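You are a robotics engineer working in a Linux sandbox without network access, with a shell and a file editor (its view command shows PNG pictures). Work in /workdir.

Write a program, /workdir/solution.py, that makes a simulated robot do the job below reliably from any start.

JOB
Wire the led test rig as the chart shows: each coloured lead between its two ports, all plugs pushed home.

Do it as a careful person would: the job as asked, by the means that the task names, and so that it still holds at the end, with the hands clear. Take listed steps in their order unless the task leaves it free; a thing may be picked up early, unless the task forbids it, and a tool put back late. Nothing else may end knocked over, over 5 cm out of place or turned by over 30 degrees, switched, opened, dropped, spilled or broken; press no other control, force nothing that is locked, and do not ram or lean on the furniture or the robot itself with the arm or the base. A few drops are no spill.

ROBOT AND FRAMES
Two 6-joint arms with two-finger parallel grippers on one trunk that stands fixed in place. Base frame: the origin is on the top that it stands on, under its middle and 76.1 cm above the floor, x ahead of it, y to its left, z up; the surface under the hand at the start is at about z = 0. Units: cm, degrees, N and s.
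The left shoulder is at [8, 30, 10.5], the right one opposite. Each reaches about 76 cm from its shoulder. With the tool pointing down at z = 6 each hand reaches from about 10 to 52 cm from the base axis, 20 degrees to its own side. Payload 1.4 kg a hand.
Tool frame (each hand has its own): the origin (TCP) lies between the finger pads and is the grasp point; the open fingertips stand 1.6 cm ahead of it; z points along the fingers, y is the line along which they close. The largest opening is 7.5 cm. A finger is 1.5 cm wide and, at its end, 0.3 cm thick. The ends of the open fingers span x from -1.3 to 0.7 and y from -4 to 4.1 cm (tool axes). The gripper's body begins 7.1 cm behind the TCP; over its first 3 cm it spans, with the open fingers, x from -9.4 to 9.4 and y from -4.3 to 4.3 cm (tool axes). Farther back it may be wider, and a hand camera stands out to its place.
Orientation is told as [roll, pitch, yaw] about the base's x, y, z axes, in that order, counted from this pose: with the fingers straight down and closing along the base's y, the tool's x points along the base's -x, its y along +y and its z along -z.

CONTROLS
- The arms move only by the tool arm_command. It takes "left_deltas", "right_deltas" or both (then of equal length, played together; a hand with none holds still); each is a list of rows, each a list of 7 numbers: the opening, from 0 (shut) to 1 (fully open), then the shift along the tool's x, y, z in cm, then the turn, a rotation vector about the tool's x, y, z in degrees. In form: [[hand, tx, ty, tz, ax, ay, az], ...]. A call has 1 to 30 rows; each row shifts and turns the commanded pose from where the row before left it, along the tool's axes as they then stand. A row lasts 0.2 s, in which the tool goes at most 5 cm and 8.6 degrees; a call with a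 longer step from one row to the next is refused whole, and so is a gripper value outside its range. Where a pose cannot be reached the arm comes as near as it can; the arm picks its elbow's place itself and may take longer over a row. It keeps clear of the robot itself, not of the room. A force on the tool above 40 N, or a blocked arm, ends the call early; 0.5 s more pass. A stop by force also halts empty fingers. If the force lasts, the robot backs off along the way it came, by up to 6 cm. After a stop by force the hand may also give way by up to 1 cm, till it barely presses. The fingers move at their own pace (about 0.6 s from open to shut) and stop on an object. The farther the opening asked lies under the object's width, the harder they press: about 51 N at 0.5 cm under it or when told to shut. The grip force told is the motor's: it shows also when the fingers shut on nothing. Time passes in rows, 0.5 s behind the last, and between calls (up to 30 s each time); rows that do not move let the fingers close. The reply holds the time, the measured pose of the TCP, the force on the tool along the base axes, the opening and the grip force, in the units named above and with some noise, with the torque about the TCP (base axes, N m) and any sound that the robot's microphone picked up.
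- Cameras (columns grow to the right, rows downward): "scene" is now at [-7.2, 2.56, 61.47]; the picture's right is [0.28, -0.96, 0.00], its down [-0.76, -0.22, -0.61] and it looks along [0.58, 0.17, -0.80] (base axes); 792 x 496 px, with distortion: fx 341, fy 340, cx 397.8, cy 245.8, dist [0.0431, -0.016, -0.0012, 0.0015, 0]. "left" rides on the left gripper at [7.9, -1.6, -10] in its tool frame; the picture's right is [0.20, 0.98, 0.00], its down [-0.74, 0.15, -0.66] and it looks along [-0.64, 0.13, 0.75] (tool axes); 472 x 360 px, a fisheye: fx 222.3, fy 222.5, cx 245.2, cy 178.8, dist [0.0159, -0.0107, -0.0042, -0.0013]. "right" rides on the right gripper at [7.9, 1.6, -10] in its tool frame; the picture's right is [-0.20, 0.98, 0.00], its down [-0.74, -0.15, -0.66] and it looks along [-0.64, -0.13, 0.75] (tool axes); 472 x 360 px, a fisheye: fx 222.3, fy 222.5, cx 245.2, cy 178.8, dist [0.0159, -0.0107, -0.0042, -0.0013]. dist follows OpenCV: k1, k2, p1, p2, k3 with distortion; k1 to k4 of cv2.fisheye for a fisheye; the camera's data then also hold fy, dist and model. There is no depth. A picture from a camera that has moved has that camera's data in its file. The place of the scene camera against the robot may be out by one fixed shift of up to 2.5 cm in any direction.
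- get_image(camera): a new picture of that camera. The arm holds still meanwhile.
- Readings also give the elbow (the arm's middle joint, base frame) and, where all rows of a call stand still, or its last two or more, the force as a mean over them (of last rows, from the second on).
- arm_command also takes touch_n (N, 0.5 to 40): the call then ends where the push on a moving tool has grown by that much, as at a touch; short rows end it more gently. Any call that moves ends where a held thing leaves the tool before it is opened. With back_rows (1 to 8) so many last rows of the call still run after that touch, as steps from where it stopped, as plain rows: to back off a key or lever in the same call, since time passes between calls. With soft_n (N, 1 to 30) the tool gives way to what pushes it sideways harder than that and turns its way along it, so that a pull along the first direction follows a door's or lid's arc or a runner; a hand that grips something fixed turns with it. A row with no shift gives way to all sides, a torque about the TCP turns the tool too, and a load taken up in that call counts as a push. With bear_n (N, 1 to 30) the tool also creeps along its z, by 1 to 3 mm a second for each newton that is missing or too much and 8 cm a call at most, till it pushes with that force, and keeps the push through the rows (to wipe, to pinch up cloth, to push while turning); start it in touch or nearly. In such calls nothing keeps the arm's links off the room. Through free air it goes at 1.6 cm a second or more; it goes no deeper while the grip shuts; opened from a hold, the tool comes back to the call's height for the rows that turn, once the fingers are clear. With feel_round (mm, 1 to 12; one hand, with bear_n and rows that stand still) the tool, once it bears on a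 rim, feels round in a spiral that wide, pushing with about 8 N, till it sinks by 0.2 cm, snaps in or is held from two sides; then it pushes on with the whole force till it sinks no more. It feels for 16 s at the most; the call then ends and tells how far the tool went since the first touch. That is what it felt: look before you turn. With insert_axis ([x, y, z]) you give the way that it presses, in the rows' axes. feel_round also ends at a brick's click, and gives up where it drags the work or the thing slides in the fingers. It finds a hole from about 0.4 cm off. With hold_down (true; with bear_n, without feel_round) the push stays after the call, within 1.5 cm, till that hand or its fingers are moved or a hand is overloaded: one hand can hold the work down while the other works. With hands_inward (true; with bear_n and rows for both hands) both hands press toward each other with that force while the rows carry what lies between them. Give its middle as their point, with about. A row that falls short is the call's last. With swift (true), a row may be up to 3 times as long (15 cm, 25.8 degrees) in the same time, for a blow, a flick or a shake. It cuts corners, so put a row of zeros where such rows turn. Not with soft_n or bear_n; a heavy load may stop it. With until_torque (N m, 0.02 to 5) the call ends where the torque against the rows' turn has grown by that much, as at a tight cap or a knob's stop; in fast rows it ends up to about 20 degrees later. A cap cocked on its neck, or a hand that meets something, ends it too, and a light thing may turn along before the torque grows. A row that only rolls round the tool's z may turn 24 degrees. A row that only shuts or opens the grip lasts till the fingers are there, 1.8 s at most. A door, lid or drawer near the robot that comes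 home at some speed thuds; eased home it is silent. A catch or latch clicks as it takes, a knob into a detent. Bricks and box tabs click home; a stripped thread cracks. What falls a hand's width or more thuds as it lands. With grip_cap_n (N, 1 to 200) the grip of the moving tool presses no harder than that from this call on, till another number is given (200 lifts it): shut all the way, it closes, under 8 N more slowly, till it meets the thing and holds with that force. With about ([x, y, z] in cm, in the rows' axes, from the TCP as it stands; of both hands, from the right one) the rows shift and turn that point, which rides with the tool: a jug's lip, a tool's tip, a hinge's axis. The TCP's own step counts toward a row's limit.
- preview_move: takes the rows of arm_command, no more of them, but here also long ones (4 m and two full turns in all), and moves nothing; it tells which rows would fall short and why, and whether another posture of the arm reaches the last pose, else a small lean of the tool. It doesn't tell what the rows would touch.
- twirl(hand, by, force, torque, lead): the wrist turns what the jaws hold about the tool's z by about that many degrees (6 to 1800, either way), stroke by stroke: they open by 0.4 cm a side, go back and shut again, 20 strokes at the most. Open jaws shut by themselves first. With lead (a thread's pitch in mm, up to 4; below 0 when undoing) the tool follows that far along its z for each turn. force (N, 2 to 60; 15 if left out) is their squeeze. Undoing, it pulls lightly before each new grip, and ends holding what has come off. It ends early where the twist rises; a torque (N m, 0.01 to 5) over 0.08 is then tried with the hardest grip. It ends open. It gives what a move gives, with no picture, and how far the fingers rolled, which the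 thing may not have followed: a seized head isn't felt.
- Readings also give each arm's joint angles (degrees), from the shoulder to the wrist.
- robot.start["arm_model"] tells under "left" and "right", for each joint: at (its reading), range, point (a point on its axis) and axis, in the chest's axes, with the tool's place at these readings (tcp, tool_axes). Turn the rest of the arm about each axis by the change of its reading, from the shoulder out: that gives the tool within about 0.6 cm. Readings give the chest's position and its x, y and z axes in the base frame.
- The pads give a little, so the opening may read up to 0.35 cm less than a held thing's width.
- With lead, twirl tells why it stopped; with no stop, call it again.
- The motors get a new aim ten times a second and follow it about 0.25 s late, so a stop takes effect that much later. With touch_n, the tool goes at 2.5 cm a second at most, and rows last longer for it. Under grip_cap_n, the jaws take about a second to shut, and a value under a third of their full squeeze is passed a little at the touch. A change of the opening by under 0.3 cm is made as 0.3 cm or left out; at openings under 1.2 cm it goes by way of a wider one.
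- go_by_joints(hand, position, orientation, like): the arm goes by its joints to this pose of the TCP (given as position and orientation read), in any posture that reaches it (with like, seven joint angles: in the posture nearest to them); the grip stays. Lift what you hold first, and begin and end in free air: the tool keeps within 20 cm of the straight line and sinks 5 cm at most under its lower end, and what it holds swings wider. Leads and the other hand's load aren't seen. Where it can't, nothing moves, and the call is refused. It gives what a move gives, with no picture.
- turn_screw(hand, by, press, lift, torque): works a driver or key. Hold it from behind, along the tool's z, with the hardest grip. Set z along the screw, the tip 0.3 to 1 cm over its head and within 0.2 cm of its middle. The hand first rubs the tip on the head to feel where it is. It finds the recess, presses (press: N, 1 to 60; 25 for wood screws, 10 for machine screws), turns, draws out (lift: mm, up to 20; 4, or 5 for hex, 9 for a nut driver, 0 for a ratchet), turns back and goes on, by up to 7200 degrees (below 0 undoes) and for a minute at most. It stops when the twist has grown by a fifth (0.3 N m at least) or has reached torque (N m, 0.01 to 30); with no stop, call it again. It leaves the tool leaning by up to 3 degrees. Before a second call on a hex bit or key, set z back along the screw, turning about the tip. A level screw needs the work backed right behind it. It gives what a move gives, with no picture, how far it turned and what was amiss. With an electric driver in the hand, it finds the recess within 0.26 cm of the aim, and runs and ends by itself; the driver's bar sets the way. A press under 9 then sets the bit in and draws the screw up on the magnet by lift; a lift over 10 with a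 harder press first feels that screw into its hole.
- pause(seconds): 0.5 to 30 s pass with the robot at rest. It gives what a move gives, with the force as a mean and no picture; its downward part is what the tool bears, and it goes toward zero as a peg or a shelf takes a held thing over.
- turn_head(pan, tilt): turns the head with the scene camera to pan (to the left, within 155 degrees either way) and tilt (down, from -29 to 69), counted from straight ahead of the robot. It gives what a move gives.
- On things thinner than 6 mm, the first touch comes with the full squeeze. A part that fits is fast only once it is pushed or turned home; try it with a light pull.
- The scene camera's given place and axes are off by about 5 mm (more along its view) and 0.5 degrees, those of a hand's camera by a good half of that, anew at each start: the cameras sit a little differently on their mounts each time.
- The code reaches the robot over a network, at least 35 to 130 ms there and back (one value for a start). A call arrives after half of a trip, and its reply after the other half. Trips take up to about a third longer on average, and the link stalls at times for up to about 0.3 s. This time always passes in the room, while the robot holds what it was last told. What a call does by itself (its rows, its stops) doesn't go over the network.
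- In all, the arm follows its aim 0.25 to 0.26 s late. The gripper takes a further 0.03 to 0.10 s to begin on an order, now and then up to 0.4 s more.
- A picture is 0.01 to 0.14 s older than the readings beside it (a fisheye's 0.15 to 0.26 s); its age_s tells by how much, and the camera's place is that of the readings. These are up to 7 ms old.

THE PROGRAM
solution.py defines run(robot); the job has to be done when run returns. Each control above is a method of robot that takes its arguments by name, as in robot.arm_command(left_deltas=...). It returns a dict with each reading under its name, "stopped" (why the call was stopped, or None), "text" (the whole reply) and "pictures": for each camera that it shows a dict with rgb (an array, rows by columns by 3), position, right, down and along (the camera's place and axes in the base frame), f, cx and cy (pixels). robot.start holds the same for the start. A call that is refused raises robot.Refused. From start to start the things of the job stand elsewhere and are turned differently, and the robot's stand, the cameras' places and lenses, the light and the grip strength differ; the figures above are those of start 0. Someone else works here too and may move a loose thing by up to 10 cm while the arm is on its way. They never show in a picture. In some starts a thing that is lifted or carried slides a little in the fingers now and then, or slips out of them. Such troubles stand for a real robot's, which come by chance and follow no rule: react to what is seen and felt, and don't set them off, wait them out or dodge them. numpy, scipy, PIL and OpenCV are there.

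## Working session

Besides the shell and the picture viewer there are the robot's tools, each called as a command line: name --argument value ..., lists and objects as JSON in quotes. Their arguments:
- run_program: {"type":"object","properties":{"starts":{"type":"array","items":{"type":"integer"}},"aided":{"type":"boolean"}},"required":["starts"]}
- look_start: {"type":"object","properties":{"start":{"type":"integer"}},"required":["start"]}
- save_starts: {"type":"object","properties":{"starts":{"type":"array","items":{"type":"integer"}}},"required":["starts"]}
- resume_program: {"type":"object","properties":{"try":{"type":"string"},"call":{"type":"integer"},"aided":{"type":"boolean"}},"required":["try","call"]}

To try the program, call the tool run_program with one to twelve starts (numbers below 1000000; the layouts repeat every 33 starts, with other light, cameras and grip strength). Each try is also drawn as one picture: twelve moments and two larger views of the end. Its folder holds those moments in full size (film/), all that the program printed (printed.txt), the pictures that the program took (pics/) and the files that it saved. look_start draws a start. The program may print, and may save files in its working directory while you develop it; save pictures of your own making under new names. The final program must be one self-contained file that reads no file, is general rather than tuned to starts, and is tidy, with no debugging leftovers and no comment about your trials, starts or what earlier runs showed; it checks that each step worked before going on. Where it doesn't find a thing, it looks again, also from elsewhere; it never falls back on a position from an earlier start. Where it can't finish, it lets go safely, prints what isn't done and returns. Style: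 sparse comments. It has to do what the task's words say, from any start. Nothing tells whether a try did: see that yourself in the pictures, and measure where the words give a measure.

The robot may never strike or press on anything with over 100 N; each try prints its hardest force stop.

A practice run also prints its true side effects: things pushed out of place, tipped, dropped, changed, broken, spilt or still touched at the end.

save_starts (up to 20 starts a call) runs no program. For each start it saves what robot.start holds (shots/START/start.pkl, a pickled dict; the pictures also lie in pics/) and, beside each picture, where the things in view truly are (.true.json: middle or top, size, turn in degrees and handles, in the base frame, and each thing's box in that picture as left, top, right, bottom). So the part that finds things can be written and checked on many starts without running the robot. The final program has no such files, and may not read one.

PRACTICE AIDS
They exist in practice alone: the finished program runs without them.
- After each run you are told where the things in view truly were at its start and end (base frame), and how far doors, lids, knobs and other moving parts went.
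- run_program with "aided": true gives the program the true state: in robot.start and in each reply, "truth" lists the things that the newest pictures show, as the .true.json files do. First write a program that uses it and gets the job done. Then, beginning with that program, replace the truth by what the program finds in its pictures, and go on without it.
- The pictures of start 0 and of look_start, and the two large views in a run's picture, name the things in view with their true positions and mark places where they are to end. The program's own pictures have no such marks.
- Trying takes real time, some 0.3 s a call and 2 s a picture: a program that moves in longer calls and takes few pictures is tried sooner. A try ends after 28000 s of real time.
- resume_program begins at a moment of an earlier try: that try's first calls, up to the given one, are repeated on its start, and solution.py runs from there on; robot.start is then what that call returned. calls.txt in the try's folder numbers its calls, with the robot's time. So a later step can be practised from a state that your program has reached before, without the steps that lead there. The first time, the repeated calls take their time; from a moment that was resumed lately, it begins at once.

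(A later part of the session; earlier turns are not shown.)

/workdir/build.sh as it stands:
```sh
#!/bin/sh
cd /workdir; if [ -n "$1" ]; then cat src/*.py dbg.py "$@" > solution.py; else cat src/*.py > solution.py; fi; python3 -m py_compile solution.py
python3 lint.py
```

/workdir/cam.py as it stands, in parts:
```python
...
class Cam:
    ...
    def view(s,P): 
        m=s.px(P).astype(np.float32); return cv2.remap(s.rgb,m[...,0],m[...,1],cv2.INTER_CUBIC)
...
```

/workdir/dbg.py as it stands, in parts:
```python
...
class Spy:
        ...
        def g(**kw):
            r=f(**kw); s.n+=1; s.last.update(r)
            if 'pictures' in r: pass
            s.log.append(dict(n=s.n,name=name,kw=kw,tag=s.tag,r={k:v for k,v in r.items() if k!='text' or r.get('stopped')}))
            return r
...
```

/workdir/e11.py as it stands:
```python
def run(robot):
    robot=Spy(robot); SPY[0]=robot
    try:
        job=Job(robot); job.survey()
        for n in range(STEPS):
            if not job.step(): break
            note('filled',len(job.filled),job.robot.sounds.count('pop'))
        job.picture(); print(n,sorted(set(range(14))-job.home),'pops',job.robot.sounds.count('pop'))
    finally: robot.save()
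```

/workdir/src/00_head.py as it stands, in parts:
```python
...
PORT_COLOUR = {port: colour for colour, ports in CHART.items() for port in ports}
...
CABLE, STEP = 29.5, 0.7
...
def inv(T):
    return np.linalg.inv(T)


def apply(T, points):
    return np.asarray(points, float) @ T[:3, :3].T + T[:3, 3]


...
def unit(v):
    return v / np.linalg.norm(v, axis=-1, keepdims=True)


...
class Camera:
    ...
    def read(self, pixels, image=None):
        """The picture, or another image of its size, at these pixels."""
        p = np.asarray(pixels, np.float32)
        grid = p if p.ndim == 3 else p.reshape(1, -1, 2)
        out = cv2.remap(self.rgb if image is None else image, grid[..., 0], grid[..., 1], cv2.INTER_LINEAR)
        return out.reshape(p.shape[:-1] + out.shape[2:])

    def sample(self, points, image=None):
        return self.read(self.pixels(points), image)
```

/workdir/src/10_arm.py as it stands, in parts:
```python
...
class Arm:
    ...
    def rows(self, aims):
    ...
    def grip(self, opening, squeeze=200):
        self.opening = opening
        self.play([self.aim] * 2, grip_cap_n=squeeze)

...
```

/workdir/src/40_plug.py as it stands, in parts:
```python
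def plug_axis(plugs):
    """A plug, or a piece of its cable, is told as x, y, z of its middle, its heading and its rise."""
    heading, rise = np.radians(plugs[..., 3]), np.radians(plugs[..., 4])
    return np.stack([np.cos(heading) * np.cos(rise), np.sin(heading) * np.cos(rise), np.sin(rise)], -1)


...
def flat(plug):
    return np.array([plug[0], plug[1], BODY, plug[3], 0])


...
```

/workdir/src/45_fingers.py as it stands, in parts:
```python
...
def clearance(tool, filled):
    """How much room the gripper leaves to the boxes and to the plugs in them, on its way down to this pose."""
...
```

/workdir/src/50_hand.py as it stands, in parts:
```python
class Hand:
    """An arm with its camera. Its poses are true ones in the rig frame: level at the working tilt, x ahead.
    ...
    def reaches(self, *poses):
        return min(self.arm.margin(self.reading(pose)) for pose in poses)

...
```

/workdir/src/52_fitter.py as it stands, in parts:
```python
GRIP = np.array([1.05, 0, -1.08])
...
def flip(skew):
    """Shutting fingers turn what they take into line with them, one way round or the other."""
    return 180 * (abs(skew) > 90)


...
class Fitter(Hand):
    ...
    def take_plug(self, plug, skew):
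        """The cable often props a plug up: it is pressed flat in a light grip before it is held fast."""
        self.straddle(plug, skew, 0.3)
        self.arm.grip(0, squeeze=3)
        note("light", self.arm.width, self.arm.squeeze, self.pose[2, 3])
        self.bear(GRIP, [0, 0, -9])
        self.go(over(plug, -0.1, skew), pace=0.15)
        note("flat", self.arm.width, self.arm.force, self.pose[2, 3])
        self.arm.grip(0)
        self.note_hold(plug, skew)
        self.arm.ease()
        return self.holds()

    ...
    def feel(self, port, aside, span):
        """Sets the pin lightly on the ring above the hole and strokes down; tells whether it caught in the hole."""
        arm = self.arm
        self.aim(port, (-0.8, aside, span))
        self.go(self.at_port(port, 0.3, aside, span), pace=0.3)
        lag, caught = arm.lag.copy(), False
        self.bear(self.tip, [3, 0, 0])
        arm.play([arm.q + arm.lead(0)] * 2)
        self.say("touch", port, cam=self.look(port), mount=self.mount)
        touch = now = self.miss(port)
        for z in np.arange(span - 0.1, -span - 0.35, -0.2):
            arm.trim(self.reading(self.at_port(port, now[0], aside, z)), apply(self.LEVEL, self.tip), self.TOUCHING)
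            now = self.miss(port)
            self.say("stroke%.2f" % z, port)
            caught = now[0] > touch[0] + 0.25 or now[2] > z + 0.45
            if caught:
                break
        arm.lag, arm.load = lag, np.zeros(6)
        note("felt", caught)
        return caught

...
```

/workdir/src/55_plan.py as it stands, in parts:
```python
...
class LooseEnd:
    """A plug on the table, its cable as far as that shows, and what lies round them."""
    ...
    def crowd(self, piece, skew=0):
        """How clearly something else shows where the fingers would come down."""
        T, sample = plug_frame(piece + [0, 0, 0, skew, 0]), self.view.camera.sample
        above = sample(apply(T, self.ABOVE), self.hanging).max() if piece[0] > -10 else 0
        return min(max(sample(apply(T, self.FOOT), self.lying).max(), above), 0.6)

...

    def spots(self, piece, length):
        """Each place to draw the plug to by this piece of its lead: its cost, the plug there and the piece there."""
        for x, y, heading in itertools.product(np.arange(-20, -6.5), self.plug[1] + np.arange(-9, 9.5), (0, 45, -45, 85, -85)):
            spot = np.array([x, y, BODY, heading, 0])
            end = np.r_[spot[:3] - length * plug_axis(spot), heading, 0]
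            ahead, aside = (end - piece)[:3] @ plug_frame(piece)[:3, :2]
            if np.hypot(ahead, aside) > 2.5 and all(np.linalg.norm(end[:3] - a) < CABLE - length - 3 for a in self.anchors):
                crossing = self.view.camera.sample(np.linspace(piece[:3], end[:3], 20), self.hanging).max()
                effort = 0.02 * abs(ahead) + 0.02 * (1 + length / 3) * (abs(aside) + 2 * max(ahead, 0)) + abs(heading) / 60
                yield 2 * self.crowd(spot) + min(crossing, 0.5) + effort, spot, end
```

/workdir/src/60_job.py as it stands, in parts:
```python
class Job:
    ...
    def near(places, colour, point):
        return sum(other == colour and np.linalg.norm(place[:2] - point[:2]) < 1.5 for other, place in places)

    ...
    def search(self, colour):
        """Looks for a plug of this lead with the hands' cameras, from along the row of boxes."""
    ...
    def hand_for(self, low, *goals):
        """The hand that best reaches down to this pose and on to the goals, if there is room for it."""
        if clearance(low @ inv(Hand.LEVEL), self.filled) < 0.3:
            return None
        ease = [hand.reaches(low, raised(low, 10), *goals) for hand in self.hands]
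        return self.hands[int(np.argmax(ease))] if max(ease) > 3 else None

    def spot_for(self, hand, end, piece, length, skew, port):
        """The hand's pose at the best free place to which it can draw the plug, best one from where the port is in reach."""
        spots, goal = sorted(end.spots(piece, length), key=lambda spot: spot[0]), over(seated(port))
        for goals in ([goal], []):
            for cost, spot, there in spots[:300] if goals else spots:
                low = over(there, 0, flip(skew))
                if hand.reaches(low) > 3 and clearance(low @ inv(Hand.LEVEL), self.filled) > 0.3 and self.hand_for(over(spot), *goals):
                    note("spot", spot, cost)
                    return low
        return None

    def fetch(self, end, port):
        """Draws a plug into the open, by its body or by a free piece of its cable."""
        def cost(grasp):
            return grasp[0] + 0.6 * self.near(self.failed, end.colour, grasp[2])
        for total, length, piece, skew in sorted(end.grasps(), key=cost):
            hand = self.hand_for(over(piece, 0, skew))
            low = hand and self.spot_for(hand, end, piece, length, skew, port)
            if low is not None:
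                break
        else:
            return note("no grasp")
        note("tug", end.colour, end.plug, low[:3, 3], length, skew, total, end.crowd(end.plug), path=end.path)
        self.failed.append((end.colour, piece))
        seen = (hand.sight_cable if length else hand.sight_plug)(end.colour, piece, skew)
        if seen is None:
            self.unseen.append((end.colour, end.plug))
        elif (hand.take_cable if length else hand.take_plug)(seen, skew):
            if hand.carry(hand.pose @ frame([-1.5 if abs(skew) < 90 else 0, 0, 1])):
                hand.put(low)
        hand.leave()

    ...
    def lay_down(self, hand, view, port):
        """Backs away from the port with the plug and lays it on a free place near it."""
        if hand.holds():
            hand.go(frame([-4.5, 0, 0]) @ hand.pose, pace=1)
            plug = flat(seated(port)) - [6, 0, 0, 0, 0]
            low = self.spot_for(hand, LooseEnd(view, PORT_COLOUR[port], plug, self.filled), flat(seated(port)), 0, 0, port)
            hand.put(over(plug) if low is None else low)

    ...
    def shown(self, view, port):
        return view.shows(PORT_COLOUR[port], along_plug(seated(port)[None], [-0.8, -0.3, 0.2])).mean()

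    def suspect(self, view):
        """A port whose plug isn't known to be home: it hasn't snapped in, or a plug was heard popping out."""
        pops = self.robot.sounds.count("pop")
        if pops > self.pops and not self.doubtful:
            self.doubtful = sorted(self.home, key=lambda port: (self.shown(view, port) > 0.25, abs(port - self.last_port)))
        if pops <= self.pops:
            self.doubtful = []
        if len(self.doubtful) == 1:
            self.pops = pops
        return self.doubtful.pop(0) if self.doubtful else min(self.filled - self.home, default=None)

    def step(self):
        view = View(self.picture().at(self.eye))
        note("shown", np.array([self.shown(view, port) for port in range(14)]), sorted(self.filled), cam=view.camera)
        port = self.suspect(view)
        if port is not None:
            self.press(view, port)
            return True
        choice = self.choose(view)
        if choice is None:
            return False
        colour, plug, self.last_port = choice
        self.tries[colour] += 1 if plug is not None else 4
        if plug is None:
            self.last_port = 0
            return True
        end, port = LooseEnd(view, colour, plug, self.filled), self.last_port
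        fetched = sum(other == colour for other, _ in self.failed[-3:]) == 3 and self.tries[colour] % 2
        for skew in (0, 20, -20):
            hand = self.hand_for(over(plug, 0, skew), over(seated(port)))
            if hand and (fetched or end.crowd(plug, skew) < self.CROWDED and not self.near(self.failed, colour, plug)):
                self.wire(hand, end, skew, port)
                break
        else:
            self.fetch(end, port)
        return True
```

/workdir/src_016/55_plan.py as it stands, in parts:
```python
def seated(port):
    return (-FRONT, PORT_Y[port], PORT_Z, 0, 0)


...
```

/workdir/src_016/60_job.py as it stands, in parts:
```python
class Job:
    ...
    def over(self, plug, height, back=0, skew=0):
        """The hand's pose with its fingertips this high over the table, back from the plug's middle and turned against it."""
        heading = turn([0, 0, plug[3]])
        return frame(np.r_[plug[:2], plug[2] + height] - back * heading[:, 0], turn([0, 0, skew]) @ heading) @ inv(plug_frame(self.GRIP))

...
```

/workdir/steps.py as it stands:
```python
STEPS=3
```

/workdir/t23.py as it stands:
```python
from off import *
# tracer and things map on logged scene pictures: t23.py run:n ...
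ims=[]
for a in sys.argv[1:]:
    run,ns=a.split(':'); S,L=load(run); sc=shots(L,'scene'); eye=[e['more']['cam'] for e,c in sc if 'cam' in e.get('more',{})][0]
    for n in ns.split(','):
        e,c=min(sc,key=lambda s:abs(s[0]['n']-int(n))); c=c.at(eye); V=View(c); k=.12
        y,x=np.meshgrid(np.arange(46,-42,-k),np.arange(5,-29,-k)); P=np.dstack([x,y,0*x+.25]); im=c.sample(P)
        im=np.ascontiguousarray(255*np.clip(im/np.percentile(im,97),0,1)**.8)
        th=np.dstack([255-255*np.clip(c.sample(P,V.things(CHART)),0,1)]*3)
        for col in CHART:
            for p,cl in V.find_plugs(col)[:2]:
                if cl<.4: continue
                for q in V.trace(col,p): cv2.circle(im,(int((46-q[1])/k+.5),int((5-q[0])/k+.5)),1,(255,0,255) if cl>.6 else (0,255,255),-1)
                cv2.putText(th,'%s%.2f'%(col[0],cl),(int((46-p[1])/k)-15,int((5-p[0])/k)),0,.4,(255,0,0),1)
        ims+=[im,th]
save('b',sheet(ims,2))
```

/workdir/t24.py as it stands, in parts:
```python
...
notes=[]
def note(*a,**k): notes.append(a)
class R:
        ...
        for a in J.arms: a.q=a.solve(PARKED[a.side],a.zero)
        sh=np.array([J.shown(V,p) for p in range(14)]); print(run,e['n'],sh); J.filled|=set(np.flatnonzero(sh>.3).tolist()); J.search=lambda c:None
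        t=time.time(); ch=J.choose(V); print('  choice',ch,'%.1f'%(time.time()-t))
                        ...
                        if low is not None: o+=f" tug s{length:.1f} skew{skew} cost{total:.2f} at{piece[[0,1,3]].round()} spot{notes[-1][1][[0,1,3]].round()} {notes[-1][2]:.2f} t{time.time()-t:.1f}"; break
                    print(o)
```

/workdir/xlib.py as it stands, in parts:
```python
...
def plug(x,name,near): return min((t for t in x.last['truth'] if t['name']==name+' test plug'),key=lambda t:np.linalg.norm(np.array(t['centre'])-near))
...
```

```bash
cd /workdir; sed -i 's/^def note(\*a,\*\*k): notes.append(a)/import off; off.note=lambda *a,**k: notes.append(a)/; s/sh>.3)/sh>.42)/' t24.py; python3 t24.py 016_start0:19,94,462,608 016_start13:19,463,793
```

```text
016_start0 19 [0.   0.19 0.   0.09 0.   0.32 0.   0.1  0.01 0.   0.08 0.   0.   0.  ]
  choice ('purple', array([ -5.02, -29.09,   0.64,  14.63,   0.  ]), 13) 1.5
016_start0 94 [0.   0.61 0.98 0.17 0.   0.32 0.   0.08 0.   0.   0.08 0.   0.   0.  ]
  choice ('black', array([-6.19, 35.9 ,  0.64, 57.07,  0.  ]), 5) 1.5
  red [-12.  15. -42.] 0.57 tug s2.1 skew0 cost0.31 at[-14.  16. -57.] spot[-13.  19.   0.] 0.21 t0.4
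016_start0 462 [1.01 0.58 1.01 1.08 1.06 0.35 0.   1.04 0.83 1.07 1.01 0.82 0.83 0.83]
  choice ('black', array([-6.17, 35.83,  0.64, 56.49,  0.  ]), 5) 1.0
  yellow [-6. -5. 35.] 0.41 tug s11.9 skew0 cost0.54 at[-16. -12.  35.] spot[-7. -0. 45.] 1.48 t0.2
016_start0 608 [0.97 0.55 0.99 1.08 1.07 0.39 1.05 1.04 0.83 1.08 1.03 0.82 0.81 0.83]
  choice ('black', array([ -6.94,   5.75,   0.64, -25.58,   0.  ]), 5) 0.9
016_start13 19 [0.   0.17 0.   0.12 0.   0.37 0.   0.08 0.   0.   0.08 0.   0.   0.  ]
  choice ('red', array([-10.98,  20.61,   0.64,   2.54,   0.  ]), 0) 1.4
016_start13 463 [0.96 0.62 0.99 1.11 1.03 0.42 0.   1.   0.   1.01 0.06 0.   0.78 0.85]
  choice ('yellow', array([-10.98,  -3.8 ,   0.64,  56.21,   0.  ]), 6) 0.5
016_start13 793 [0.96 0.62 1.   1.12 1.02 0.38 1.03 0.99 0.79 1.02 0.07 0.81 0.79 0.85]
  choice ('black', array([ -3.65,  23.57,   0.64, -10.48,   0.  ]), 5) 0.9
  black [ -4.  24. -10.] 0.60 tug s14.0 skew0 cost0.68 at[-17.  28. -33.] spot[-12.  15. -85.] 2.39 t0.2
  blue [-1. 13. 92.] 0.60 tug s8.4 skew-25 cost1.73 at[-1.  5. 25.] spot[-7.  4.  0.] 0.83 t0.2
```

```bash
cd /workdir; python3 - <<'E'
p='src/55_plan.py'; s=open(p).read()
a=s.index('    def spots(')
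s=s[:a]+'''    def spots(self, piece, length):
        """Each place to draw the plug to by this piece of its lead: its cost, the plug there and the piece there."""
        chord = unit(self.plug[:3] - piece[:3]) if length else plug_axis(piece)
        for x, y, heading in itertools.product(range(-12, 5), range(-9, 10), (0, 45, -45, 85, -85) if length < 4 else piece[3:4]):
            move = np.array([x, y, 0.0])
            there, ahead = np.r_[piece[:3] + move, heading, 0], move @ chord
            aside = move - ahead * chord
            if length < 4:
                spot = np.r_[there[:3] + length * plug_axis(there), heading, 0]
            else:
                spot = self.plug + np.r_[ahead * chord + aside * np.exp(-length / 10), 0, 0]
            slack = min([CABLE - length - np.linalg.norm(there[:3] - anchor) for anchor in self.anchors], default=CABLE)
            if -21 < spot[0] < -6 and np.linalg.norm(spot[:2] - self.plug[:2]) > 2.5 and slack > 2:
                crossing = self.view.camera.sample(np.linspace(piece[:3], there[:3], 20), self.hanging).max()
                effort = 0.02 * abs(ahead) + 0.02 * (1 + length / 4) * (np.linalg.norm(aside) + 2 * max(ahead, 0)) + abs(spot[3]) / 100
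                yield 2 * self.crowd(spot) + min(crossing, 0.5) + effort, spot, there
'''
open(p,'w').write(s)
p='src/60_job.py'; s=open(p).read()
a=s.index('    def spot_for('); b=s.index('        self.failed.append((end.colour, piece))')
s=s[:a]+'''    def spot_for(self, hand, end, piece, length, skew, port):
        """The cost and the hand's pose at the best place to which it can draw the plug, best one with the port in reach."""
        best = (np.inf, None)
        for cost, spot, there in sorted(end.spots(piece, length), key=lambda spot: spot[0]):
            if cost >= best[0]:
                break
            low = over(there, 0, flip(skew))
            if clearance(low @ inv(Hand.LEVEL), self.filled) > 0.3 and hand.reaches(low) > 3:
                cost += 0 if self.hand_for(over(spot), over(seated(port))) else 0.5
                best = min(best, (cost, low), key=lambda way: way[0])
        return best

    def way_to_fetch(self, end, port):
        grasps = [(cost + 0.6 * self.near(self.failed, end.colour, piece), length, piece, skew) for cost, length, piece, skew in end.grasps()]
        best, tried = (np.inf, None), set()
        for cost, length, piece, skew in sorted(grasps, key=lambda grasp: grasp[0]):
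            hand = cost < best[0] and (length, flip(skew)) not in tried and self.hand_for(over(piece, 0, skew))
            if hand:
                tried.add((length, flip(skew)))
                more, low = self.spot_for(hand, end, piece, length, skew, port)
                best = min(best, (cost + more, (hand, piece, length, skew, low)), key=lambda way: way[0])
        note("cost", best[0])
        return best[1]

    def fetch(self, end, hand, piece, length, skew, low):
        """Draws a plug into the open, by its body or by a free piece of its cable."""
        note("tug", end.colour, end.plug, apply(low, GRIP), length, skew, end.crowd(end.plug), path=end.path)
'''+s[b:]
s=s.replace('''            low = self.spot_for(hand, LooseEnd(view, PORT_COLOUR[port], plug, self.filled), flat(seated(port)), 0, 0, port)
''','''            low = self.spot_for(hand, LooseEnd(view, PORT_COLOUR[port], plug, self.filled), plug, 0, 0, port)[1]
''')
s=s.replace('''        else:
            self.fetch(end, port)
''','''        else:
            way = self.way_to_fetch(end, port)
            if way:
                self.fetch(end, *way)
''')
s=s.replace('self.shown(view, port) > 0.25','self.shown(view, port) > 0.48')
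open(p,'w').write(s)
p='t24.py'; s=open(p).read()
a=s.index('                    for total'); b=s.index('                    print(o)')
s=s[:a]+'''                    w=J.way_to_fetch(E,port)
                    if w: h,piece,length,skew,low=w; o+=f" tug s{length:.1f} skew{skew} cost{notes[-1][1]:.2f} at{piece[[0,1,3]].round()} to{apply(low,GRIP)[:2].round()} t{time.time()-t:.1f}"
'''+s[b:]
s=s.replace("print(run,e['n'],sh);","print(run,e['n']);").replace('sh>.42','sh>.48')
open(p,'w').write(s)
E
python3 t24.py 016_start0:94,462 016_start13:463,793 016_start7:9999 016_start4:9999 016_start18:19,9999; ./build.sh steps.py e11.py
```

```text
016_start0 94
  choice ('black', array([-6.19, 35.9 ,  0.64, 57.07,  0.  ]), 5) 1.5
  red [-12.  15. -42.] 0.57 tug s3.5 skew0 cost0.44 at[-15.  17. -50.] to[-15.  17.] t1.6
016_start0 462
  choice ('black', array([-6.17, 35.83,  0.64, 56.49,  0.  ]), 5) 1.1
  yellow [-6. -5. 35.] 0.41 tug s0.0 skew0 cost1.30 at[-6. -5. 35.] to[-11.   3.] t1.2
016_start13 463
  choice ('black', array([ -3.65,  23.56,   0.64, -11.12,   0.  ]), 5) 1.2
  black [ -4.  24. -11.] 0.60 tug s0.0 skew0 cost1.57 at[ -4.  24. -11.] to[-7. 27.] t2.5
016_start13 793
  choice ('black', array([ -3.65,  23.57,   0.64, -10.48,   0.  ]), 5) 0.9
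  black [ -4.  24. -10.] 0.60 tug s2.8 skew0 cost1.41 at[ -6.  24. -25.] to[-9. 26.] t1.3
  blue [-1. 13. 92.] 0.60 tug s9.1 skew-45 cost5.83 at[-1.  5. 32.] to[-13.  -4.] t0.1
016_start7 530
  choice ('blue', array([-1.65, -6.9 ,  0.64, 47.23,  0.  ]), 7) 0.2
  blue [-2. -7. 47.] 0.35 tug s2.8 skew-25 cost0.91 at[-3. -9. 55.] to[-9. -6.] t1.2
016_start4 844
  choice ('black', array([-11.17,  38.84,   0.64,  58.65,   0.  ]), 5) 0.8
016_start18 19
  choice ('purple', array([ -7.77, -29.77,   0.64,   0.08,   0.  ]), 13) 1.3
016_start18 529
  choice ('green', array([ -4.49, -13.52,   0.64, -49.55,   0.  ]), 12) 0.1
  green [ -4. -14. -50.] 0.60 tug s3.5 skew-25 cost1.85 at[ -7. -11. -42.] to[-13.  -3.] t2.3
unused: ['run', 'time', 'true_near']
```

```bash
cd /workdir; echo "STEPS=4" > steps.py; ./build.sh steps.py e11.py
```

```text
unused: ['run', 'time', 'true_near']
```

run_program --starts '[13,0]' --aided true

```text
start 13: the program ran to its end; ended at 261 s after 198 calls; force stops 0; side effects: none; picture: runs/018_start13/film.png
truly, at the start (base frame, cm): black test lead middle [26.4, 34.1, 0.3]; black test plug middle [37.0, 34.2, 0.6], turned -102.0 degrees; black test plug middle [36.1, 29.7, 0.6], turned -102.0 degrees; red test lead middle [23.4, 21.5, 0.3]; red test plug middle [33.7, 24.1, 0.6], turned -88.0 degrees; red test plug middle [33.8, 19.5, 0.6], turned -88.0 degrees; orange test lead middle [21.9, 15.0, 0.3]; orange test plug middle [32.5, 14.7, 0.6], turned -104.0 degrees; orange test plug middle [31.4, 10.3, 0.6], turned -104.0 degrees; blue test lead middle [25.4, 2.7, 0.3]; blue test plug middle [35.9, 4.4, 0.6], turned -93.0 degrees; blue test plug middle [35.6, -0.2, 0.6], turned -93.0 degrees; yellow test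 lead middle [19.9, -8.0, 0.3]; yellow test plug middle [30.4, -4.6, 0.6], turned -79.0 degrees; yellow test plug middle [29.8, -9.1, 0.6], turned -82.0 degrees; green test lead middle [22.4, -15.9, 0.3]
truly, at the end (base frame, cm): black test lead middle [26.4, 34.1, 0.3]; black test plug middle [37.0, 34.2, 0.6], turned -102.0 degrees; black test plug middle [36.1, 29.7, 0.6], turned -102.0 degrees; red test lead middle [33.5, 30.1, 2.2]; red test plug middle [43.4, 35.6, 4.0], turned -90.0 degrees; red test plug middle [43.4, 24.6, 4.0], turned -90.0 degrees; orange test lead middle [33.3, 17.0, 2.1]; orange test plug middle [43.4, 20.4, 4.0], turned -90.0 degrees; orange test plug middle [43.4, 13.8, 4.0], turned -90.0 degrees; blue test lead middle [25.4, 2.7, 0.3]; blue test plug middle [35.9, 4.4, 0.6], turned -93.0 degrees; blue test plug middle [35.6, -0.2, 0.6], turned -93.0 degrees; yellow test lead middle [19.9, -8.0, 0.3]; yellow test plug middle [30.4, -4.6, 0.6], turned -79.0 degrees; yellow test plug middle [29.8, -9.1, 0.6], turned -82.0 degrees; green test lead middle [22.4, -15.9, 0.3]
3 [1, 5, 6, 7, 8, 9, 10, 11, 12, 13] pops 0

start 0: the program ran to its end; ended at 136 s after 92 calls; force stops 0; side effects: none; picture: runs/018_start0/film.png
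truly, at the start (base frame, cm): black test lead middle [26.9, 41.1, 0.3]; black test plug middle [37.4, 39.5, 0.6], turned -111.0 degrees; black test plug middle [35.8, 35.2, 0.6], turned -111.0 degrees; red test lead middle [22.6, 32.8, 0.3]; red test plug middle [32.8, 29.9, 0.6], turned -119.0 degrees; red test plug middle [30.5, 25.9, 0.6], turned -119.0 degrees; orange test lead middle [25.4, 22.3, 0.3]; orange test plug middle [35.8, 20.0, 0.6], turned -116.0 degrees; orange test plug middle [33.8, 15.8, 0.6], turned -116.0 degrees; blue test lead middle [27.4, 13.3, 0.3]; blue test plug middle [37.5, 10.1, 0.6], turned -120.0 degrees; blue test plug middle [35.2, 6.1, 0.6], turned -120.0 degrees; yellow test lead middle [23.3, 3.3, 0.3]; yellow test plug middle [33.5, 0.6, 0.6], turned -117.0 degrees; yellow test plug middle [31.4, -3.5, 0.6], turned -117.0 degrees; green test lead middle [30.1, -7.0, 0.3]
truly, at the end (base frame, cm): black test lead middle [27.3, 41.4, 0.3]; black test plug middle [37.4, 39.5, 0.6], turned -111.0 degrees; black test plug middle [37.1, 38.0, 0.7], turned -99.0 degrees; red test lead middle [32.9, 30.3, 1.2]; red test plug middle [42.2, 29.0, 0.6], turned -116.0 degrees; red test plug middle [43.3, 29.6, 4.0], turned -90.0 degrees; orange test lead middle [25.4, 22.3, 0.3]; orange test plug middle [35.8, 20.0, 0.6], turned -116.0 degrees; orange test plug middle [33.8, 15.8, 0.6], turned -116.0 degrees; blue test lead middle [27.4, 13.3, 0.3]; blue test plug middle [37.5, 10.1, 0.6], turned -120.0 degrees; blue test plug middle [35.2, 6.1, 0.6], turned -120.0 degrees; yellow test lead middle [23.3, 3.3, 0.3]; yellow test plug middle [33.5, 0.6, 0.6], turned -117.0 degrees; yellow test plug middle [31.4, -3.5, 0.6], turned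 -117.0 degrees; green test lead middle [30.1, -7.0, 0.3]
3 [0, 1, 3, 4, 5, 6, 7, 8, 9, 10, 11, 12, 13] pops 0
```

```bash
cd /workdir; grep -v -e ' loose ' -e ' shown ' -e ' carry None' -e ' lead ' runs/018_start13/notes.txt | head -62 | cut -c1-150; echo; grep -e ' wire ' -e ' tug ' -e ' pick ' -e ' light ' -e ' shut ' -e ' cable ' -e ' pinch ' runs/018_start0/notes.txt | cut -c1-150
```

```text
19 t27 wire red [-11.04  20.53   0.64   0.68   0.  ] 0.13 0
21 t31 pick red 6 [-11.35  20.56   0.71   1.84  -2.52] 0.52 26 0
23 t33 pick red 2 [-11.39  20.56   0.68   2.09  -1.67] 0.44 17 0
27 t38 light 1.24 2.5 1.6
28 t40 flat 1.24 [-2.2 -0.1 16.1] 1.28
30 t41 shut [ 1.04 -0.   -1.14  0.61] 1.16 None [-2.7 -0.9 17.4]
35 t56 aim red 0 [-1.19 -0.1  -0.26] [-0.86  0.9   0.61] true [41.  35.5  3.8  1.  89. ] F [-4.  -1.2 -1.2] 12
38 t59 aim red 0 [-1.03 -0.07 -0.13] [-0.67  0.52  0.5 ] true [41.1 35.5  3.9  0.  89. ] F [ 1.9 -0.3 -1. ] 12
43 t64 touch red 0 [ 0.1  -0.01  0.01] [-0.25  0.53 -0.25] true [42.2 35.6  4.   0.  89. ] F [-1.7  0.4 -1. ] 10
44 t66 stroke0.25 red 0 [0.09 0.04 0.08] [-0.26  0.43 -0.25] true [42.2 35.6  4.   0.  89. ] F [ 0.5  0.4 -2.1] 10
45 t66 stroke0.05 red 0 [ 0.15  0.03 -0.05] [-0.46  0.44  0.06] true [42.3 35.6  4.   0.  89. ] F [-4.1 -0.6 -0.1] 10
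46 t68 stroke-0.15 red 0 [ 0.23  0.06 -0.09] [-0.47  0.34  0.06] true [42.3 35.6  4.   0.  90. ] F [-5.1 -0.3  0.8] 10
47 t69 stroke-0.35 red 0 [ 0.26  0.02 -0.14] [-0.55  0.34 -0.1 ] true [42.4 35.6  4.   0.  90. ] F [-8.4  0.   3.2] 10
48 t70 stroke-0.55 red 0 [ 0.24  0.13 -0.18] [-0.67  0.35  0.37] true [42.4 35.6  4.   0.  90. ] F [-10.3  -1.1   6.6] 10
48 t70 felt False
52 t73 aim red 0 [-0.6   0.16  0.79] [ 0.34 -0.82 -0.28] true [41.5 35.7  4.7  0.  91. ] F [-3.9 -0.6 -1.4] 12
55 t75 aim red 0 [-0.67  0.11  0.5 ] [ 0.07 -0.21 -0.15] true [41.5 35.7  4.5  0.  90. ] F [ 0.2 -0.4 -0.7] 12
58 t78 touch red 0 [0.01 0.03 0.07] [-0.37  0.54 -0.22] true [42.1 35.6  4.1  0.  89. ] F [-2.2  0.6 -1.4] 11
59 t79 stroke0.45 red 0 [0.04 0.02 0.16] [-0.72  0.46  0.17] true [42.1 35.6  4.1  0.  89. ] F [ 0.4  1.7 -2.9] 11
60 t80 stroke0.25 red 0 [0.03 0.02 0.1 ] [-0.57  0.55  0.09] true [42.1 35.6  4.1  0.  89. ] F [-3.7  0.7 -1. ] 11
61 t81 stroke0.05 red 0 [ 0.14  0.02 -0.06] [-0.79  0.46  0.21] true [42.2 35.6  4.   0.  89. ] F [-4.5 -0.9 -0.1] 11
62 t82 stroke-0.15 red 0 [ 0.2   0.03 -0.06] [-0.81  0.36  0.11] true [42.3 35.6  4.   0.  89. ] F [-4.3 -0.7  0.9] 11
63 t84 stroke-0.35 red 0 [ 0.27  0.02 -0.11] [-0.61  0.25 -0.2 ] true [42.4 35.6  4.   0.  89. ] F [-7.7 -1.   1.6] 11
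63 t84 felt True
64 t85 push6 red 0 [ 0.99 -0.02 -0.07] [-0.77  0.46  0.  ] true [43.  35.6  4.   0.  89. ] F [-14.9  -0.2   4.6] 11
65 t86 push12 red 0 [ 1.55 -0.07  0.05] [-0.37 -0.45 -0.2 ] true [43.4 35.6  4.   0.  90. ] F [-19.2  -0.5   2.2] 11
66 t87 eased red 0 [ 1.24  0.07 -0.09] [-0.33  0.15  0.09] true [43.4 35.6  4.   0.  90. ] F [-0.5  0.   1.4] 11
70 t93 filled 1 0
71 t93 wire red [-10.23  16.99   0.64 -50.21   0.  ] 0.11 2
73 t98 pick red 6 [-10.33  16.81   0.71 -55.96  -2.58] 0.5 18 0
75 t99 pick red 2 [-10.35  16.85   0.66 -56.24  -0.69] 0.44 14 0
80 t106 light 1.26 2.7 1.89
81 t108 flat 1.24 [-1.9  1.2 15.4] 1.42
83 t109 shut [ 0.93 -0.   -0.85 -0.61] 1.16 None [-0.9  0.6 15.2]
88 t121 aim red 2 [-0.59 -0.46  0.57] [-0.35 -0.48 -0.27] true [41.5 24.2  4.3  0.  91. ] F [-3.9 -0.1 -0.6] 17
91 t124 aim red 2 [-0.82  0.08  0.27] [0.96 0.24 0.54] true [41.3 24.7  4.   0.  91. ] F [ 0.1  1.  -1.1] 17
94 t127 touch red 2 [ 0.16 -0.01  0.21] [0.77 0.19 0.13] true [42.3 24.6  4.   0.  91. ] F [-2.6  0.3 -0.8] 17
95 t128 stroke0.25 red 2 [ 0.17 -0.01  0.23] [0.71 0.19 0.27] true [42.3 24.6  4.   0.  91. ] F [-2.4  1.3 -1.4] 17
96 t129 stroke0.05 red 2 [0.23 0.02 0.15] [0.77 0.09 0.23] true [42.3 24.6  4.   0.  91. ] F [-4.3  1.2  1.3] 17
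97 t130 stroke-0.15 red 2 [ 0.29 -0.01  0.1 ] [0.51 0.09 0.57] true [42.4 24.6  4.   0.  91. ] F [-6.9  1.5  4. ] 17
98 t131 stroke-0.35 red 2 [0.29 0.   0.04] [0.58 0.09 0.54] true [42.4 24.6  4.   0.  91. ] F [-11.5   2.    7.1] 17
99 t132 stroke-0.55 red 2 [ 0.35 -0.01  0.03] [ 0.57 -0.01  0.54] true [42.5 24.6  3.9  1.  91. ] F [-12.8   1.4   8.1] 17
99 t132 felt True
100 t133 push6 red 2 [1.01 0.11 0.13] [ 0.27  0.63 -0.04] true [43.  24.6  4.   0.  91. ] F [-17.1   1.3   3.4] 17
101 t135 push12 red 2 [1.53 0.16 0.29] [ 0.39 -0.07  0.08] true [43.4 24.6  4.   0.  91. ] F [-18.1   0.9   0.8] 17
102 t136 eased red 2 [1.23 0.   0.14] [ 0.12  0.54 -0.07] true [43.4 24.6  4.   0.  91. ] F [-0.4 -1.3  1.6] 17
106 t142 filled 2 0
107 t142 wire orange [-13.39   6.99   0.64 -10.62   0.  ] 0.07 4
109 t146 pick orange 6 [-13.52   6.9    0.68 -13.64  -1.47] 0.51 30 0
111 t148 pick orange 2 [-13.58   6.93   0.66 -13.68  -0.57] 0.46 25 0
116 t156 light 1.24 6.4 1.73
117 t158 flat 1.24 [-4.6 -0.3 17. ] 1.42
119 t159 shut [ 0.93  0.   -1.11  0.09] 1.16 None [-5.7 -0.3 16.2]
124 t173 aim orange 4 [-0.51 -0.12  0.6 ] [-0.5  -0.67  0.21] true [41.5 13.7  4.6  0.  90. ] F [-3.9  0.7 -0.8] 22
126 t175 aim orange 4 [-0.8  -0.02  0.28] [-0.17  0.24  0.06] true [41.2 13.8  4.3  0.  90. ] F [-3.1  0.7  0.5] 22
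129 t178 touch orange 4 [ 0.09 -0.1   0.03] [-0.02  0.78 -0.38] true [42.1 13.7  4.1  0.  89. ] F [-3.9  1.  -0.5] 21
130 t179 stroke0.25 orange 4 [ 0.15 -0.08  0.09] [ 0.05  0.68 -0.42] true [42.1 13.7  4.1  0.  89. ] F [-2.5 -1.1 -2.5] 21
131 t180 stroke0.05 orange 4 [ 0.11 -0.07 -0.02] [-0.02  0.78 -0.28] true [42.1 13.8  4.1  0.  89. ] F [-4.   1.4  0.4] 21
132 t181 stroke-0.15 orange 4 [ 0.22 -0.04 -0.08] [-0.02  0.67 -0.08] true [42.3 13.8  4.   0.  89. ] F [-4.3  0.8  1.5] 21
133 t182 stroke-0.35 orange 4 [ 0.32 -0.01 -0.08] [-0.31  0.55  0.26] true [42.3 13.8  4.   0.  89. ] F [-5.2  2.   2. ] 21
134 t183 stroke-0.55 orange 4 [ 0.33 -0.06 -0.15] [-0.31  0.56  0.16] true [42.4 13.8  4.   0.  89. ] F [-9.   1.9  5.3] 21
134 t183 felt False

19 t27 wire red [-14.43  17.67   0.64 -25.26   0.  ] 0.16 2
21 t31 pick red 6 [-14.39  17.61   0.68 -28.45  -1.48] 0.64 35 0
23 t32 pick red 2 [-14.41  17.59   0.68 -28.45  -1.49] 0.58 29 0
27 t38 light 1.24 3. 1.93
30 t41 shut [ 1.08 -0.   -1.19  0.11] 1.15 None [-2.6  1.5 18.3]
56 t78 tug red [ -2.86  21.65   0.64 -23.15   0.  ] [-18.27  20.23   0.64] 7.7 0 0.6
58 t83 cable red [-10.2   20.94   0.64  14.35   0.  ] 1.03 18 0
63 t90 pinch 0.
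68 t96 tug red [ -2.33  21.63   0.64 -33.97   0.  ] [-8.12 19.73  0.64] 2.1 -25 0.6
70 t103 cable red [ -4.09  22.82   0.64 -18.97   0.  ] 1.05 17 -25
75 t110 pinch 0.
80 t117 tug red [ -2.29  20.85   0.64 -33.53   0.  ] [-16.08  17.83   0.64] 10.5 0 0.6
82 t123 cable red [-12.02  21.54   0.64  11.47   0.  ] 0.99 19 0
87 t130 pinch 0.
```

```bash
cd /workdir; python3 - <<'E'
p='src/52_fitter.py'; s=open(p).read()
s=s.replace('caught = now[0] > touch[0] + 0.25 or now[2] > z + 0.45','caught = z < 0 and (now[0] > touch[0] + 0.2 or now[2] > z + 0.3)')
s=s.replace('''        self.arm.grip(0)
        note("pinch", self.arm.width)
        return 0.1 < self.arm.width < 0.6
''','''        self.arm.grip(0)
        note("pinch", self.arm.width)
        return self.arm.width < 0.6
''')
open(p,'w').write(s)
E
cat > s.py <<'E'
import sys,re,glob
# one line per action: s.py run [bad]
def nums(t): return [float(x) for x in re.findall(r'-?\d+\.?\d*',t)]
for run in sys.argv[1].split(','):
  for f in sorted(glob.glob(f'runs/{run}*/notes.txt' if '_' not in run else f'runs/{run}/notes.txt')):
    print('==',f.split('/')[1],end=''); bad=len(sys.argv)>2; rows=[]; pops='0'
    for l in open(f):
        w=l.split(); n,tag=w[0],w[2]; br=re.findall(r'\[(.*?)\]',l)
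        if tag in('wire','press','tug'):
            v=nums(br[0]) if br else None; r=f"{n} {tag} {w[3][:3]}"+(f" ({v[0]:.0f},{v[1]:.0f},{v[3]:.0f})" if v else '')
            if tag=='tug': t=nums(br[1]); r+=f">({t[0]:.0f},{t[1]:.0f}) s{float(w[-3]):.0f} k{w[-2]} cr{w[-1]}"
            else: r+=f">{w[-1]}"+(f" cr{w[-2]}" if tag=='wire' and float(w[-2])>.3 else '')
            rows.append(r)
        elif tag in('no','search','why'): rows.append(n+' '+' '.join(w[2:]))
        elif not rows: continue
        elif tag in('pick','cable'):
            c=nums(l.split(']')[1])
            if c[0]<.25: rows[-1]+=f" c{c[0]:.2f}"
        elif tag=='shut':
            x=nums(l.split(']')[1])[0]; g=nums(br[0])
            if not 1.1<x<1.2 or not .3<g[0]<1.4 or not -1.35<g[2]<-.8: rows[-1]+=f" W{x} g{g[0]},{g[2]}"
        elif tag=='carry' and w[3]!='None': rows[-1]+=' SNAG'
        elif tag.startswith('stroke'): v=nums(br[0])
        elif tag=='felt': rows[-1]+=' s' if w[3]=='True' else f" S({v[1]:.1f},{v[2]:.1f})"
        elif tag.startswith('push'): last=tag[4:]
        elif tag=='lead': snap=w[-1]=='True'
        elif tag=='eased': rows[-1]+=f" {last}{'!' if snap else '?'}"
        elif tag=='filled' and w[4]!=pops: pops=w[4]; rows[-1]+=' POP'
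    ok=[r for r in rows if re.search(r'>\d+ s \d+!$',r)]
    print(' clean',len(ok),'of',len(rows),'t',w[1])
    for r in rows:
        if not bad or r not in ok: print(' ',r)
E
echo "STEPS=32" > steps.py; ./build.sh steps.py e11.py
```

```text
unused: ['run', 'time', 'true_near']
```

run_program --starts '[0,7,13,30,18,4]' --aided true

```text
start 0: the program ran to its end; ended at 1072 s after 751 calls; force stops 1, the hardest at 40 N; side effects: none; picture: runs/019_start0/film.png
truly, at the start (base frame, cm): black test lead middle [26.9, 41.1, 0.3]; black test plug middle [37.4, 39.5, 0.6], turned -111.0 degrees; black test plug middle [35.8, 35.2, 0.6], turned -111.0 degrees; red test lead middle [22.6, 32.8, 0.3]; red test plug middle [32.8, 29.9, 0.6], turned -119.0 degrees; red test plug middle [30.5, 25.9, 0.6], turned -119.0 degrees; orange test lead middle [25.4, 22.3, 0.3]; orange test plug middle [35.8, 20.0, 0.6], turned -116.0 degrees; orange test plug middle [33.8, 15.8, 0.6], turned -116.0 degrees; blue test lead middle [27.4, 13.3, 0.3]; blue test plug middle [37.5, 10.1, 0.6], turned -120.0 degrees; blue test plug middle [35.2, 6.1, 0.6], turned -120.0 degrees; yellow test lead middle [23.3, 3.3, 0.3]; yellow test plug middle [33.5, 0.6, 0.6], turned -117.0 degrees; yellow test plug middle [31.4, -3.5, 0.6], turned -117.0 degrees; green test lead middle [30.1, -7.0, 0.3]
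truly, at the end (base frame, cm): black test lead middle [35.9, 27.5, 3.1]; black test plug middle [43.3, 36.4, 4.0], turned -91.0 degrees; black test plug middle [43.4, 14.6, 4.0], turned -90.0 degrees; red test lead middle [33.8, 34.7, 2.0]; red test plug middle [43.4, 40.6, 4.0], turned -90.0 degrees; red test plug middle [43.3, 29.6, 4.0], turned -90.0 degrees; orange test lead middle [33.3, 22.1, 2.1]; orange test plug middle [43.4, 25.4, 4.0], turned -90.0 degrees; orange test plug middle [43.4, 18.8, 4.0], turned -90.0 degrees; blue test lead middle [34.7, -0.6, 2.4]; blue test plug middle [43.4, -8.6, 4.0], turned -90.0 degrees; blue test plug middle [43.4, 6.2, 4.0], turned -89.0 degrees; yellow test lead middle [33.8, 2.9, 2.4]; yellow test plug middle [43.4, 10.4, 4.0], turned -90.0 degrees; yellow test plug middle [43.4, -4.4, 4.0], turned -90.0 degrees; green test lead middle [34.5, -10.2, 2.4]
28 [] pops 0

start 7: the program ran to its end; ended at 1335 s after 926 calls; force stops 1, the hardest at 40 N; side effects: none; picture: runs/019_start7/film.png
truly, at the start (base frame, cm): black test lead middle [29.6, 23.1, 0.3]; black test plug middle [39.9, 25.8, 0.6], turned -87.0 degrees; black test plug middle [40.1, 21.2, 0.6], turned -87.0 degrees; red test lead middle [24.4, 6.8, 0.3]; red test plug middle [31.2, 14.7, 0.6], turned -59.0 degrees; red test plug middle [34.1, 11.1, 0.6], turned -54.0 degrees; orange test lead middle [22.5, 3.1, 0.4]; orange test plug middle [32.8, 5.2, 0.7], turned -90.0 degrees; orange test plug middle [33.0, 0.5, 0.6], turned -93.0 degrees; blue test lead middle [27.8, -7.1, 0.3]; blue test plug middle [38.0, -5.7, 0.6], turned -87.0 degrees; blue test plug middle [38.3, -10.3, 0.6], turned -87.0 degrees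; yellow test lead middle [16.5, -10.2, 0.3]; yellow test plug middle [26.4, -6.5, 0.7], turned -83.0 degrees; yellow test plug middle [27.0, -11.1, 0.6], turned -83.0 degrees; green test lead middle [19.2, -22.9, 0.3]
truly, at the end (base frame, cm): black test lead middle [34.9, 10.6, 2.8]; black test plug middle [43.4, 21.4, 4.0], turned -90.0 degrees; black test plug middle [43.4, -0.3, 4.0], turned -92.0 degrees; red test lead middle [33.5, 20.0, 2.1]; red test plug middle [43.4, 25.6, 4.0], turned -90.0 degrees; red test plug middle [43.4, 14.6, 4.0], turned -90.0 degrees; orange test lead middle [33.3, 7.0, 2.1]; orange test plug middle [43.4, 10.4, 4.0], turned -90.0 degrees; orange test plug middle [43.4, 3.8, 4.0], turned -90.0 degrees; blue test lead middle [33.9, -15.8, 2.1]; blue test plug middle [43.4, -8.8, 4.0], turned -90.0 degrees; blue test plug middle [43.4, -23.6, 4.0], turned -90.0 degrees; yellow test lead middle [34.3, -11.0, 2.7]; yellow test plug middle [43.4, -4.6, 4.0], turned -90.0 degrees; yellow test plug middle [43.4, -19.4, 4.0], turned -90.0 degrees; green test lead middle [34.5, -24.8, 2.3]
28 [] pops 0

start 13: the program ran to its end; ended at 966 s after 699 calls; force stops 0; side effects: none; picture: runs/019_start13/film.png
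truly, at the start (base frame, cm): black test lead middle [26.4, 34.1, 0.3]; black test plug middle [37.0, 34.2, 0.6], turned -102.0 degrees; black test plug middle [36.1, 29.7, 0.6], turned -102.0 degrees; red test lead middle [23.4, 21.5, 0.3]; red test plug middle [33.7, 24.1, 0.6], turned -88.0 degrees; red test plug middle [33.8, 19.5, 0.6], turned -88.0 degrees; orange test lead middle [21.9, 15.0, 0.3]; orange test plug middle [32.5, 14.7, 0.6], turned -104.0 degrees; orange test plug middle [31.4, 10.3, 0.6], turned -104.0 degrees; blue test lead middle [25.4, 2.7, 0.3]; blue test plug middle [35.9, 4.4, 0.6], turned -93.0 degrees; blue test plug middle [35.6, -0.2, 0.6], turned -93.0 degrees; yellow test lead middle [19.9, -8.0, 0.3]; yellow test plug middle [30.4, -4.6, 0.6], turned -79.0 degrees; yellow test plug middle [29.8, -9.1, 0.6], turned -82.0 degrees; green test lead middle [22.4, -15.9, 0.3]
truly, at the end (base frame, cm): black test lead middle [35.0, 20.5, 2.8]; black test plug middle [43.4, 31.4, 4.0], turned -90.0 degrees; black test plug middle [43.4, 9.6, 4.0], turned -90.0 degrees; red test lead middle [33.5, 29.9, 2.1]; red test plug middle [43.4, 35.6, 4.0], turned -90.0 degrees; red test plug middle [43.4, 24.6, 4.0], turned -90.0 degrees; orange test lead middle [33.3, 17.0, 2.1]; orange test plug middle [43.4, 20.4, 4.0], turned -90.0 degrees; orange test plug middle [43.4, 13.8, 4.0], turned -90.0 degrees; blue test lead middle [34.0, -5.2, 2.3]; blue test plug middle [43.4, 1.2, 4.0], turned -90.0 degrees; blue test plug middle [43.4, -13.6, 4.0], turned -90.0 degrees; yellow test lead middle [34.0, -3.1, 2.1]; yellow test plug middle [43.4, 5.4, 4.0], turned -90.0 degrees; yellow test plug middle [43.4, -9.4, 4.0], turned -90.0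 degrees; green test lead middle [34.5, -14.9, 2.1]
20 [] pops 0

start 30: the program ran to its end; ended at 897 s after 652 calls; force stops 0; side effects: none; picture: runs/019_start30/film.png
truly, at the start (base frame, cm): black test lead middle [22.3, 24.7, 0.3]; black test plug middle [31.2, 30.5, 0.6], turned -69.0 degrees; black test plug middle [32.8, 26.2, 0.6], turned -69.0 degrees; red test lead middle [21.7, 15.4, 0.3]; red test plug middle [30.3, 21.4, 0.6], turned -68.0 degrees; red test plug middle [32.1, 17.2, 0.6], turned -68.0 degrees; orange test lead middle [28.0, 6.7, 0.3]; orange test plug middle [37.1, 12.0, 0.6], turned -72.0 degrees; orange test plug middle [38.5, 7.7, 0.6], turned -72.0 degrees; blue test lead middle [23.3, -3.6, 0.5]; blue test plug middle [32.3, 0.5, 0.6], turned -80.0 degrees; blue test plug middle [34.4, -2.7, 0.6], turned -77.0 degrees; yellow test lead middle [22.7, -7.8, 0.3]; yellow test plug middle [34.2, -9.9, 0.6], turned -108.0 degrees; yellow test plug middle [30.3, -13.4, 0.6], turned -104.0 degrees; green test lead middle [19.5, -23.3, 0.3]
truly, at the end (base frame, cm): black test lead middle [35.2, 16.3, 2.6]; black test plug middle [43.4, 26.4, 4.0], turned -90.0 degrees; black test plug middle [43.4, 4.6, 4.0], turned -90.0 degrees; red test lead middle [35.2, 21.4, 2.4]; red test plug middle [43.4, 30.6, 4.0], turned -90.0 degrees; red test plug middle [43.4, 19.6, 4.0], turned -90.0 degrees; orange test lead middle [33.4, 11.8, 2.0]; orange test plug middle [43.4, 15.4, 4.0], turned -90.0 degrees; orange test plug middle [43.4, 8.8, 4.0], turned -90.0 degrees; blue test lead middle [34.0, -10.2, 2.3]; blue test plug middle [43.4, -3.8, 4.0], turned -90.0 degrees; blue test plug middle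 [43.4, -18.6, 4.0], turned -89.0 degrees; yellow test lead middle [34.0, -8.2, 2.1]; yellow test plug middle [43.4, 0.4, 4.0], turned -90.0 degrees; yellow test plug middle [43.4, -14.4, 4.0], turned -90.0 degrees; green test lead middle [35.1, -21.7, 2.6]
18 [] pops 0

start 18: the program ran to its end; ended at 1307 s after 937 calls; force stops 1, the hardest at 40 N; side effects: none; picture: runs/019_start18/film.png
truly, at the start (base frame, cm): black test lead middle [26.9, 30.0, 0.6]; black test plug middle [28.5, 40.6, 0.7], turned -23.0 degrees; black test plug middle [35.4, 37.5, 0.7], turned -39.0 degrees; red test lead middle [28.0, 29.7, 0.3]; red test plug middle [38.7, 27.7, 0.6], turned -111.0 degrees; red test plug middle [36.3, 23.8, 0.6], turned -109.0 degrees; orange test lead middle [26.9, 19.5, 0.3]; orange test plug middle [37.3, 17.2, 0.6], turned -116.0 degrees; orange test plug middle [35.3, 13.0, 0.6], turned -116.0 degrees; blue test lead middle [28.1, 1.6, 0.3]; blue test plug middle [37.3, 6.9, 0.6], turned -73.0 degrees; blue test plug middle [38.6, 2.5, 0.6], turned -73.0 degrees; yellow test lead middle [28.2, -7.9, 0.3]; yellow test plug middle [37.6, -3.2, 0.6], turned -76.0 degrees; yellow test plug middle [38.8, -7.6, 0.6], turned -76.0 degrees; green test lead middle [18.3, -18.5, 0.3]
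truly, at the end (base frame, cm): black test lead middle [35.5, 20.9, 4.4]; black test plug middle [43.4, 9.6, 4.0], turned -90.0 degrees; black test plug middle [43.4, 31.4, 4.0], turned 90.0 degrees; red test lead middle [33.5, 30.0, 2.2]; red test plug middle [43.4, 35.6, 4.0], turned -90.0 degrees; red test plug middle [43.4, 24.6, 4.0], turned -90.0 degrees; orange test lead middle [33.3, 17.0, 2.1]; orange test plug middle [43.4, 20.4, 4.0], turned -90.0 degrees; orange test plug middle [43.4, 13.8, 4.0], turned -90.0 degrees; blue test lead middle [35.1, -5.8, 4.0]; blue test plug middle [43.4, -13.6, 4.0], turned -90.0 degrees; blue test plug middle [43.4, 1.2, 4.0], turned -90.0 degrees; yellow test lead middle [33.9, -2.0, 2.0]; yellow test plug middle [43.4, 5.4, 4.0], turned -90.0 degrees; yellow test plug middle [43.4, -9.4, 4.0], turned -89.0 degrees; green test lead middle [40.1, -13.9, 4.0]
31 [8] pops 0

start 4: the program ran to its end; ended at 1216 s after 860 calls; force stops 1, the hardest at 40 N; side effects: none; picture: runs/019_start4/film.png
truly, at the start (base frame, cm): black test lead middle [22.9, 20.5, 0.3]; black test plug middle [31.0, 27.4, 0.6], turned -62.0 degrees; black test plug middle [33.2, 23.3, 0.6], turned -62.0 degrees; red test lead middle [22.7, 11.4, 0.3]; red test plug middle [32.1, 16.4, 0.6], turned -74.0 degrees; red test plug middle [33.3, 12.0, 0.6], turned -74.0 degrees; orange test lead middle [29.8, 2.7, 0.3]; orange test plug middle [40.2, 4.2, 0.6], turned -94.0 degrees; orange test plug middle [39.9, -0.3, 0.6], turned -94.0 degrees; blue test lead middle [21.5, -9.3, 0.4]; blue test plug middle [31.9, -5.4, 0.6], turned -79.0 degrees; blue test plug middle [31.6, -10.6, 0.6], turned -81.0 degrees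; yellow test lead middle [26.8, -13.8, 0.3]; yellow test plug middle [37.3, -14.6, 0.6], turned -107.0 degrees; yellow test plug middle [36.0, -19.0, 0.6], turned -107.0 degrees; green test lead middle [21.5, -25.5, 0.4]
truly, at the end (base frame, cm): black test lead middle [34.3, 18.2, 1.2]; black test plug middle [43.3, 21.4, 4.0], turned -89.0 degrees; black test plug middle [41.3, 25.4, 0.7], turned -35.0 degrees; red test lead middle [33.5, 20.2, 2.1]; red test plug middle [43.3, 25.6, 4.0], turned -90.0 degrees; red test plug middle [43.4, 14.6, 4.0], turned -90.0 degrees; orange test lead middle [33.3, 7.2, 2.1]; orange test plug middle [43.4, 10.4, 4.0], turned -90.0 degrees; orange test plug middle [43.4, 3.8, 4.0], turned -90.0 degrees; blue test lead middle [33.9, -16.2, 2.0]; blue test plug middle [43.4, -8.8, 4.0], turned -90.0 degrees; blue test plug middle [43.4, -23.6, 4.0], turned -91.0 degrees; yellow test lead middle [33.9, -12.7, 2.2]; yellow test plug middle [43.4, -4.6, 4.0], turned -89.0 degrees; yellow test plug middle [43.4, -19.4, 4.0], turned -89.0 degrees; green test lead middle [38.5, -29.2, 3.1]
31 [5, 8] pops 1
```

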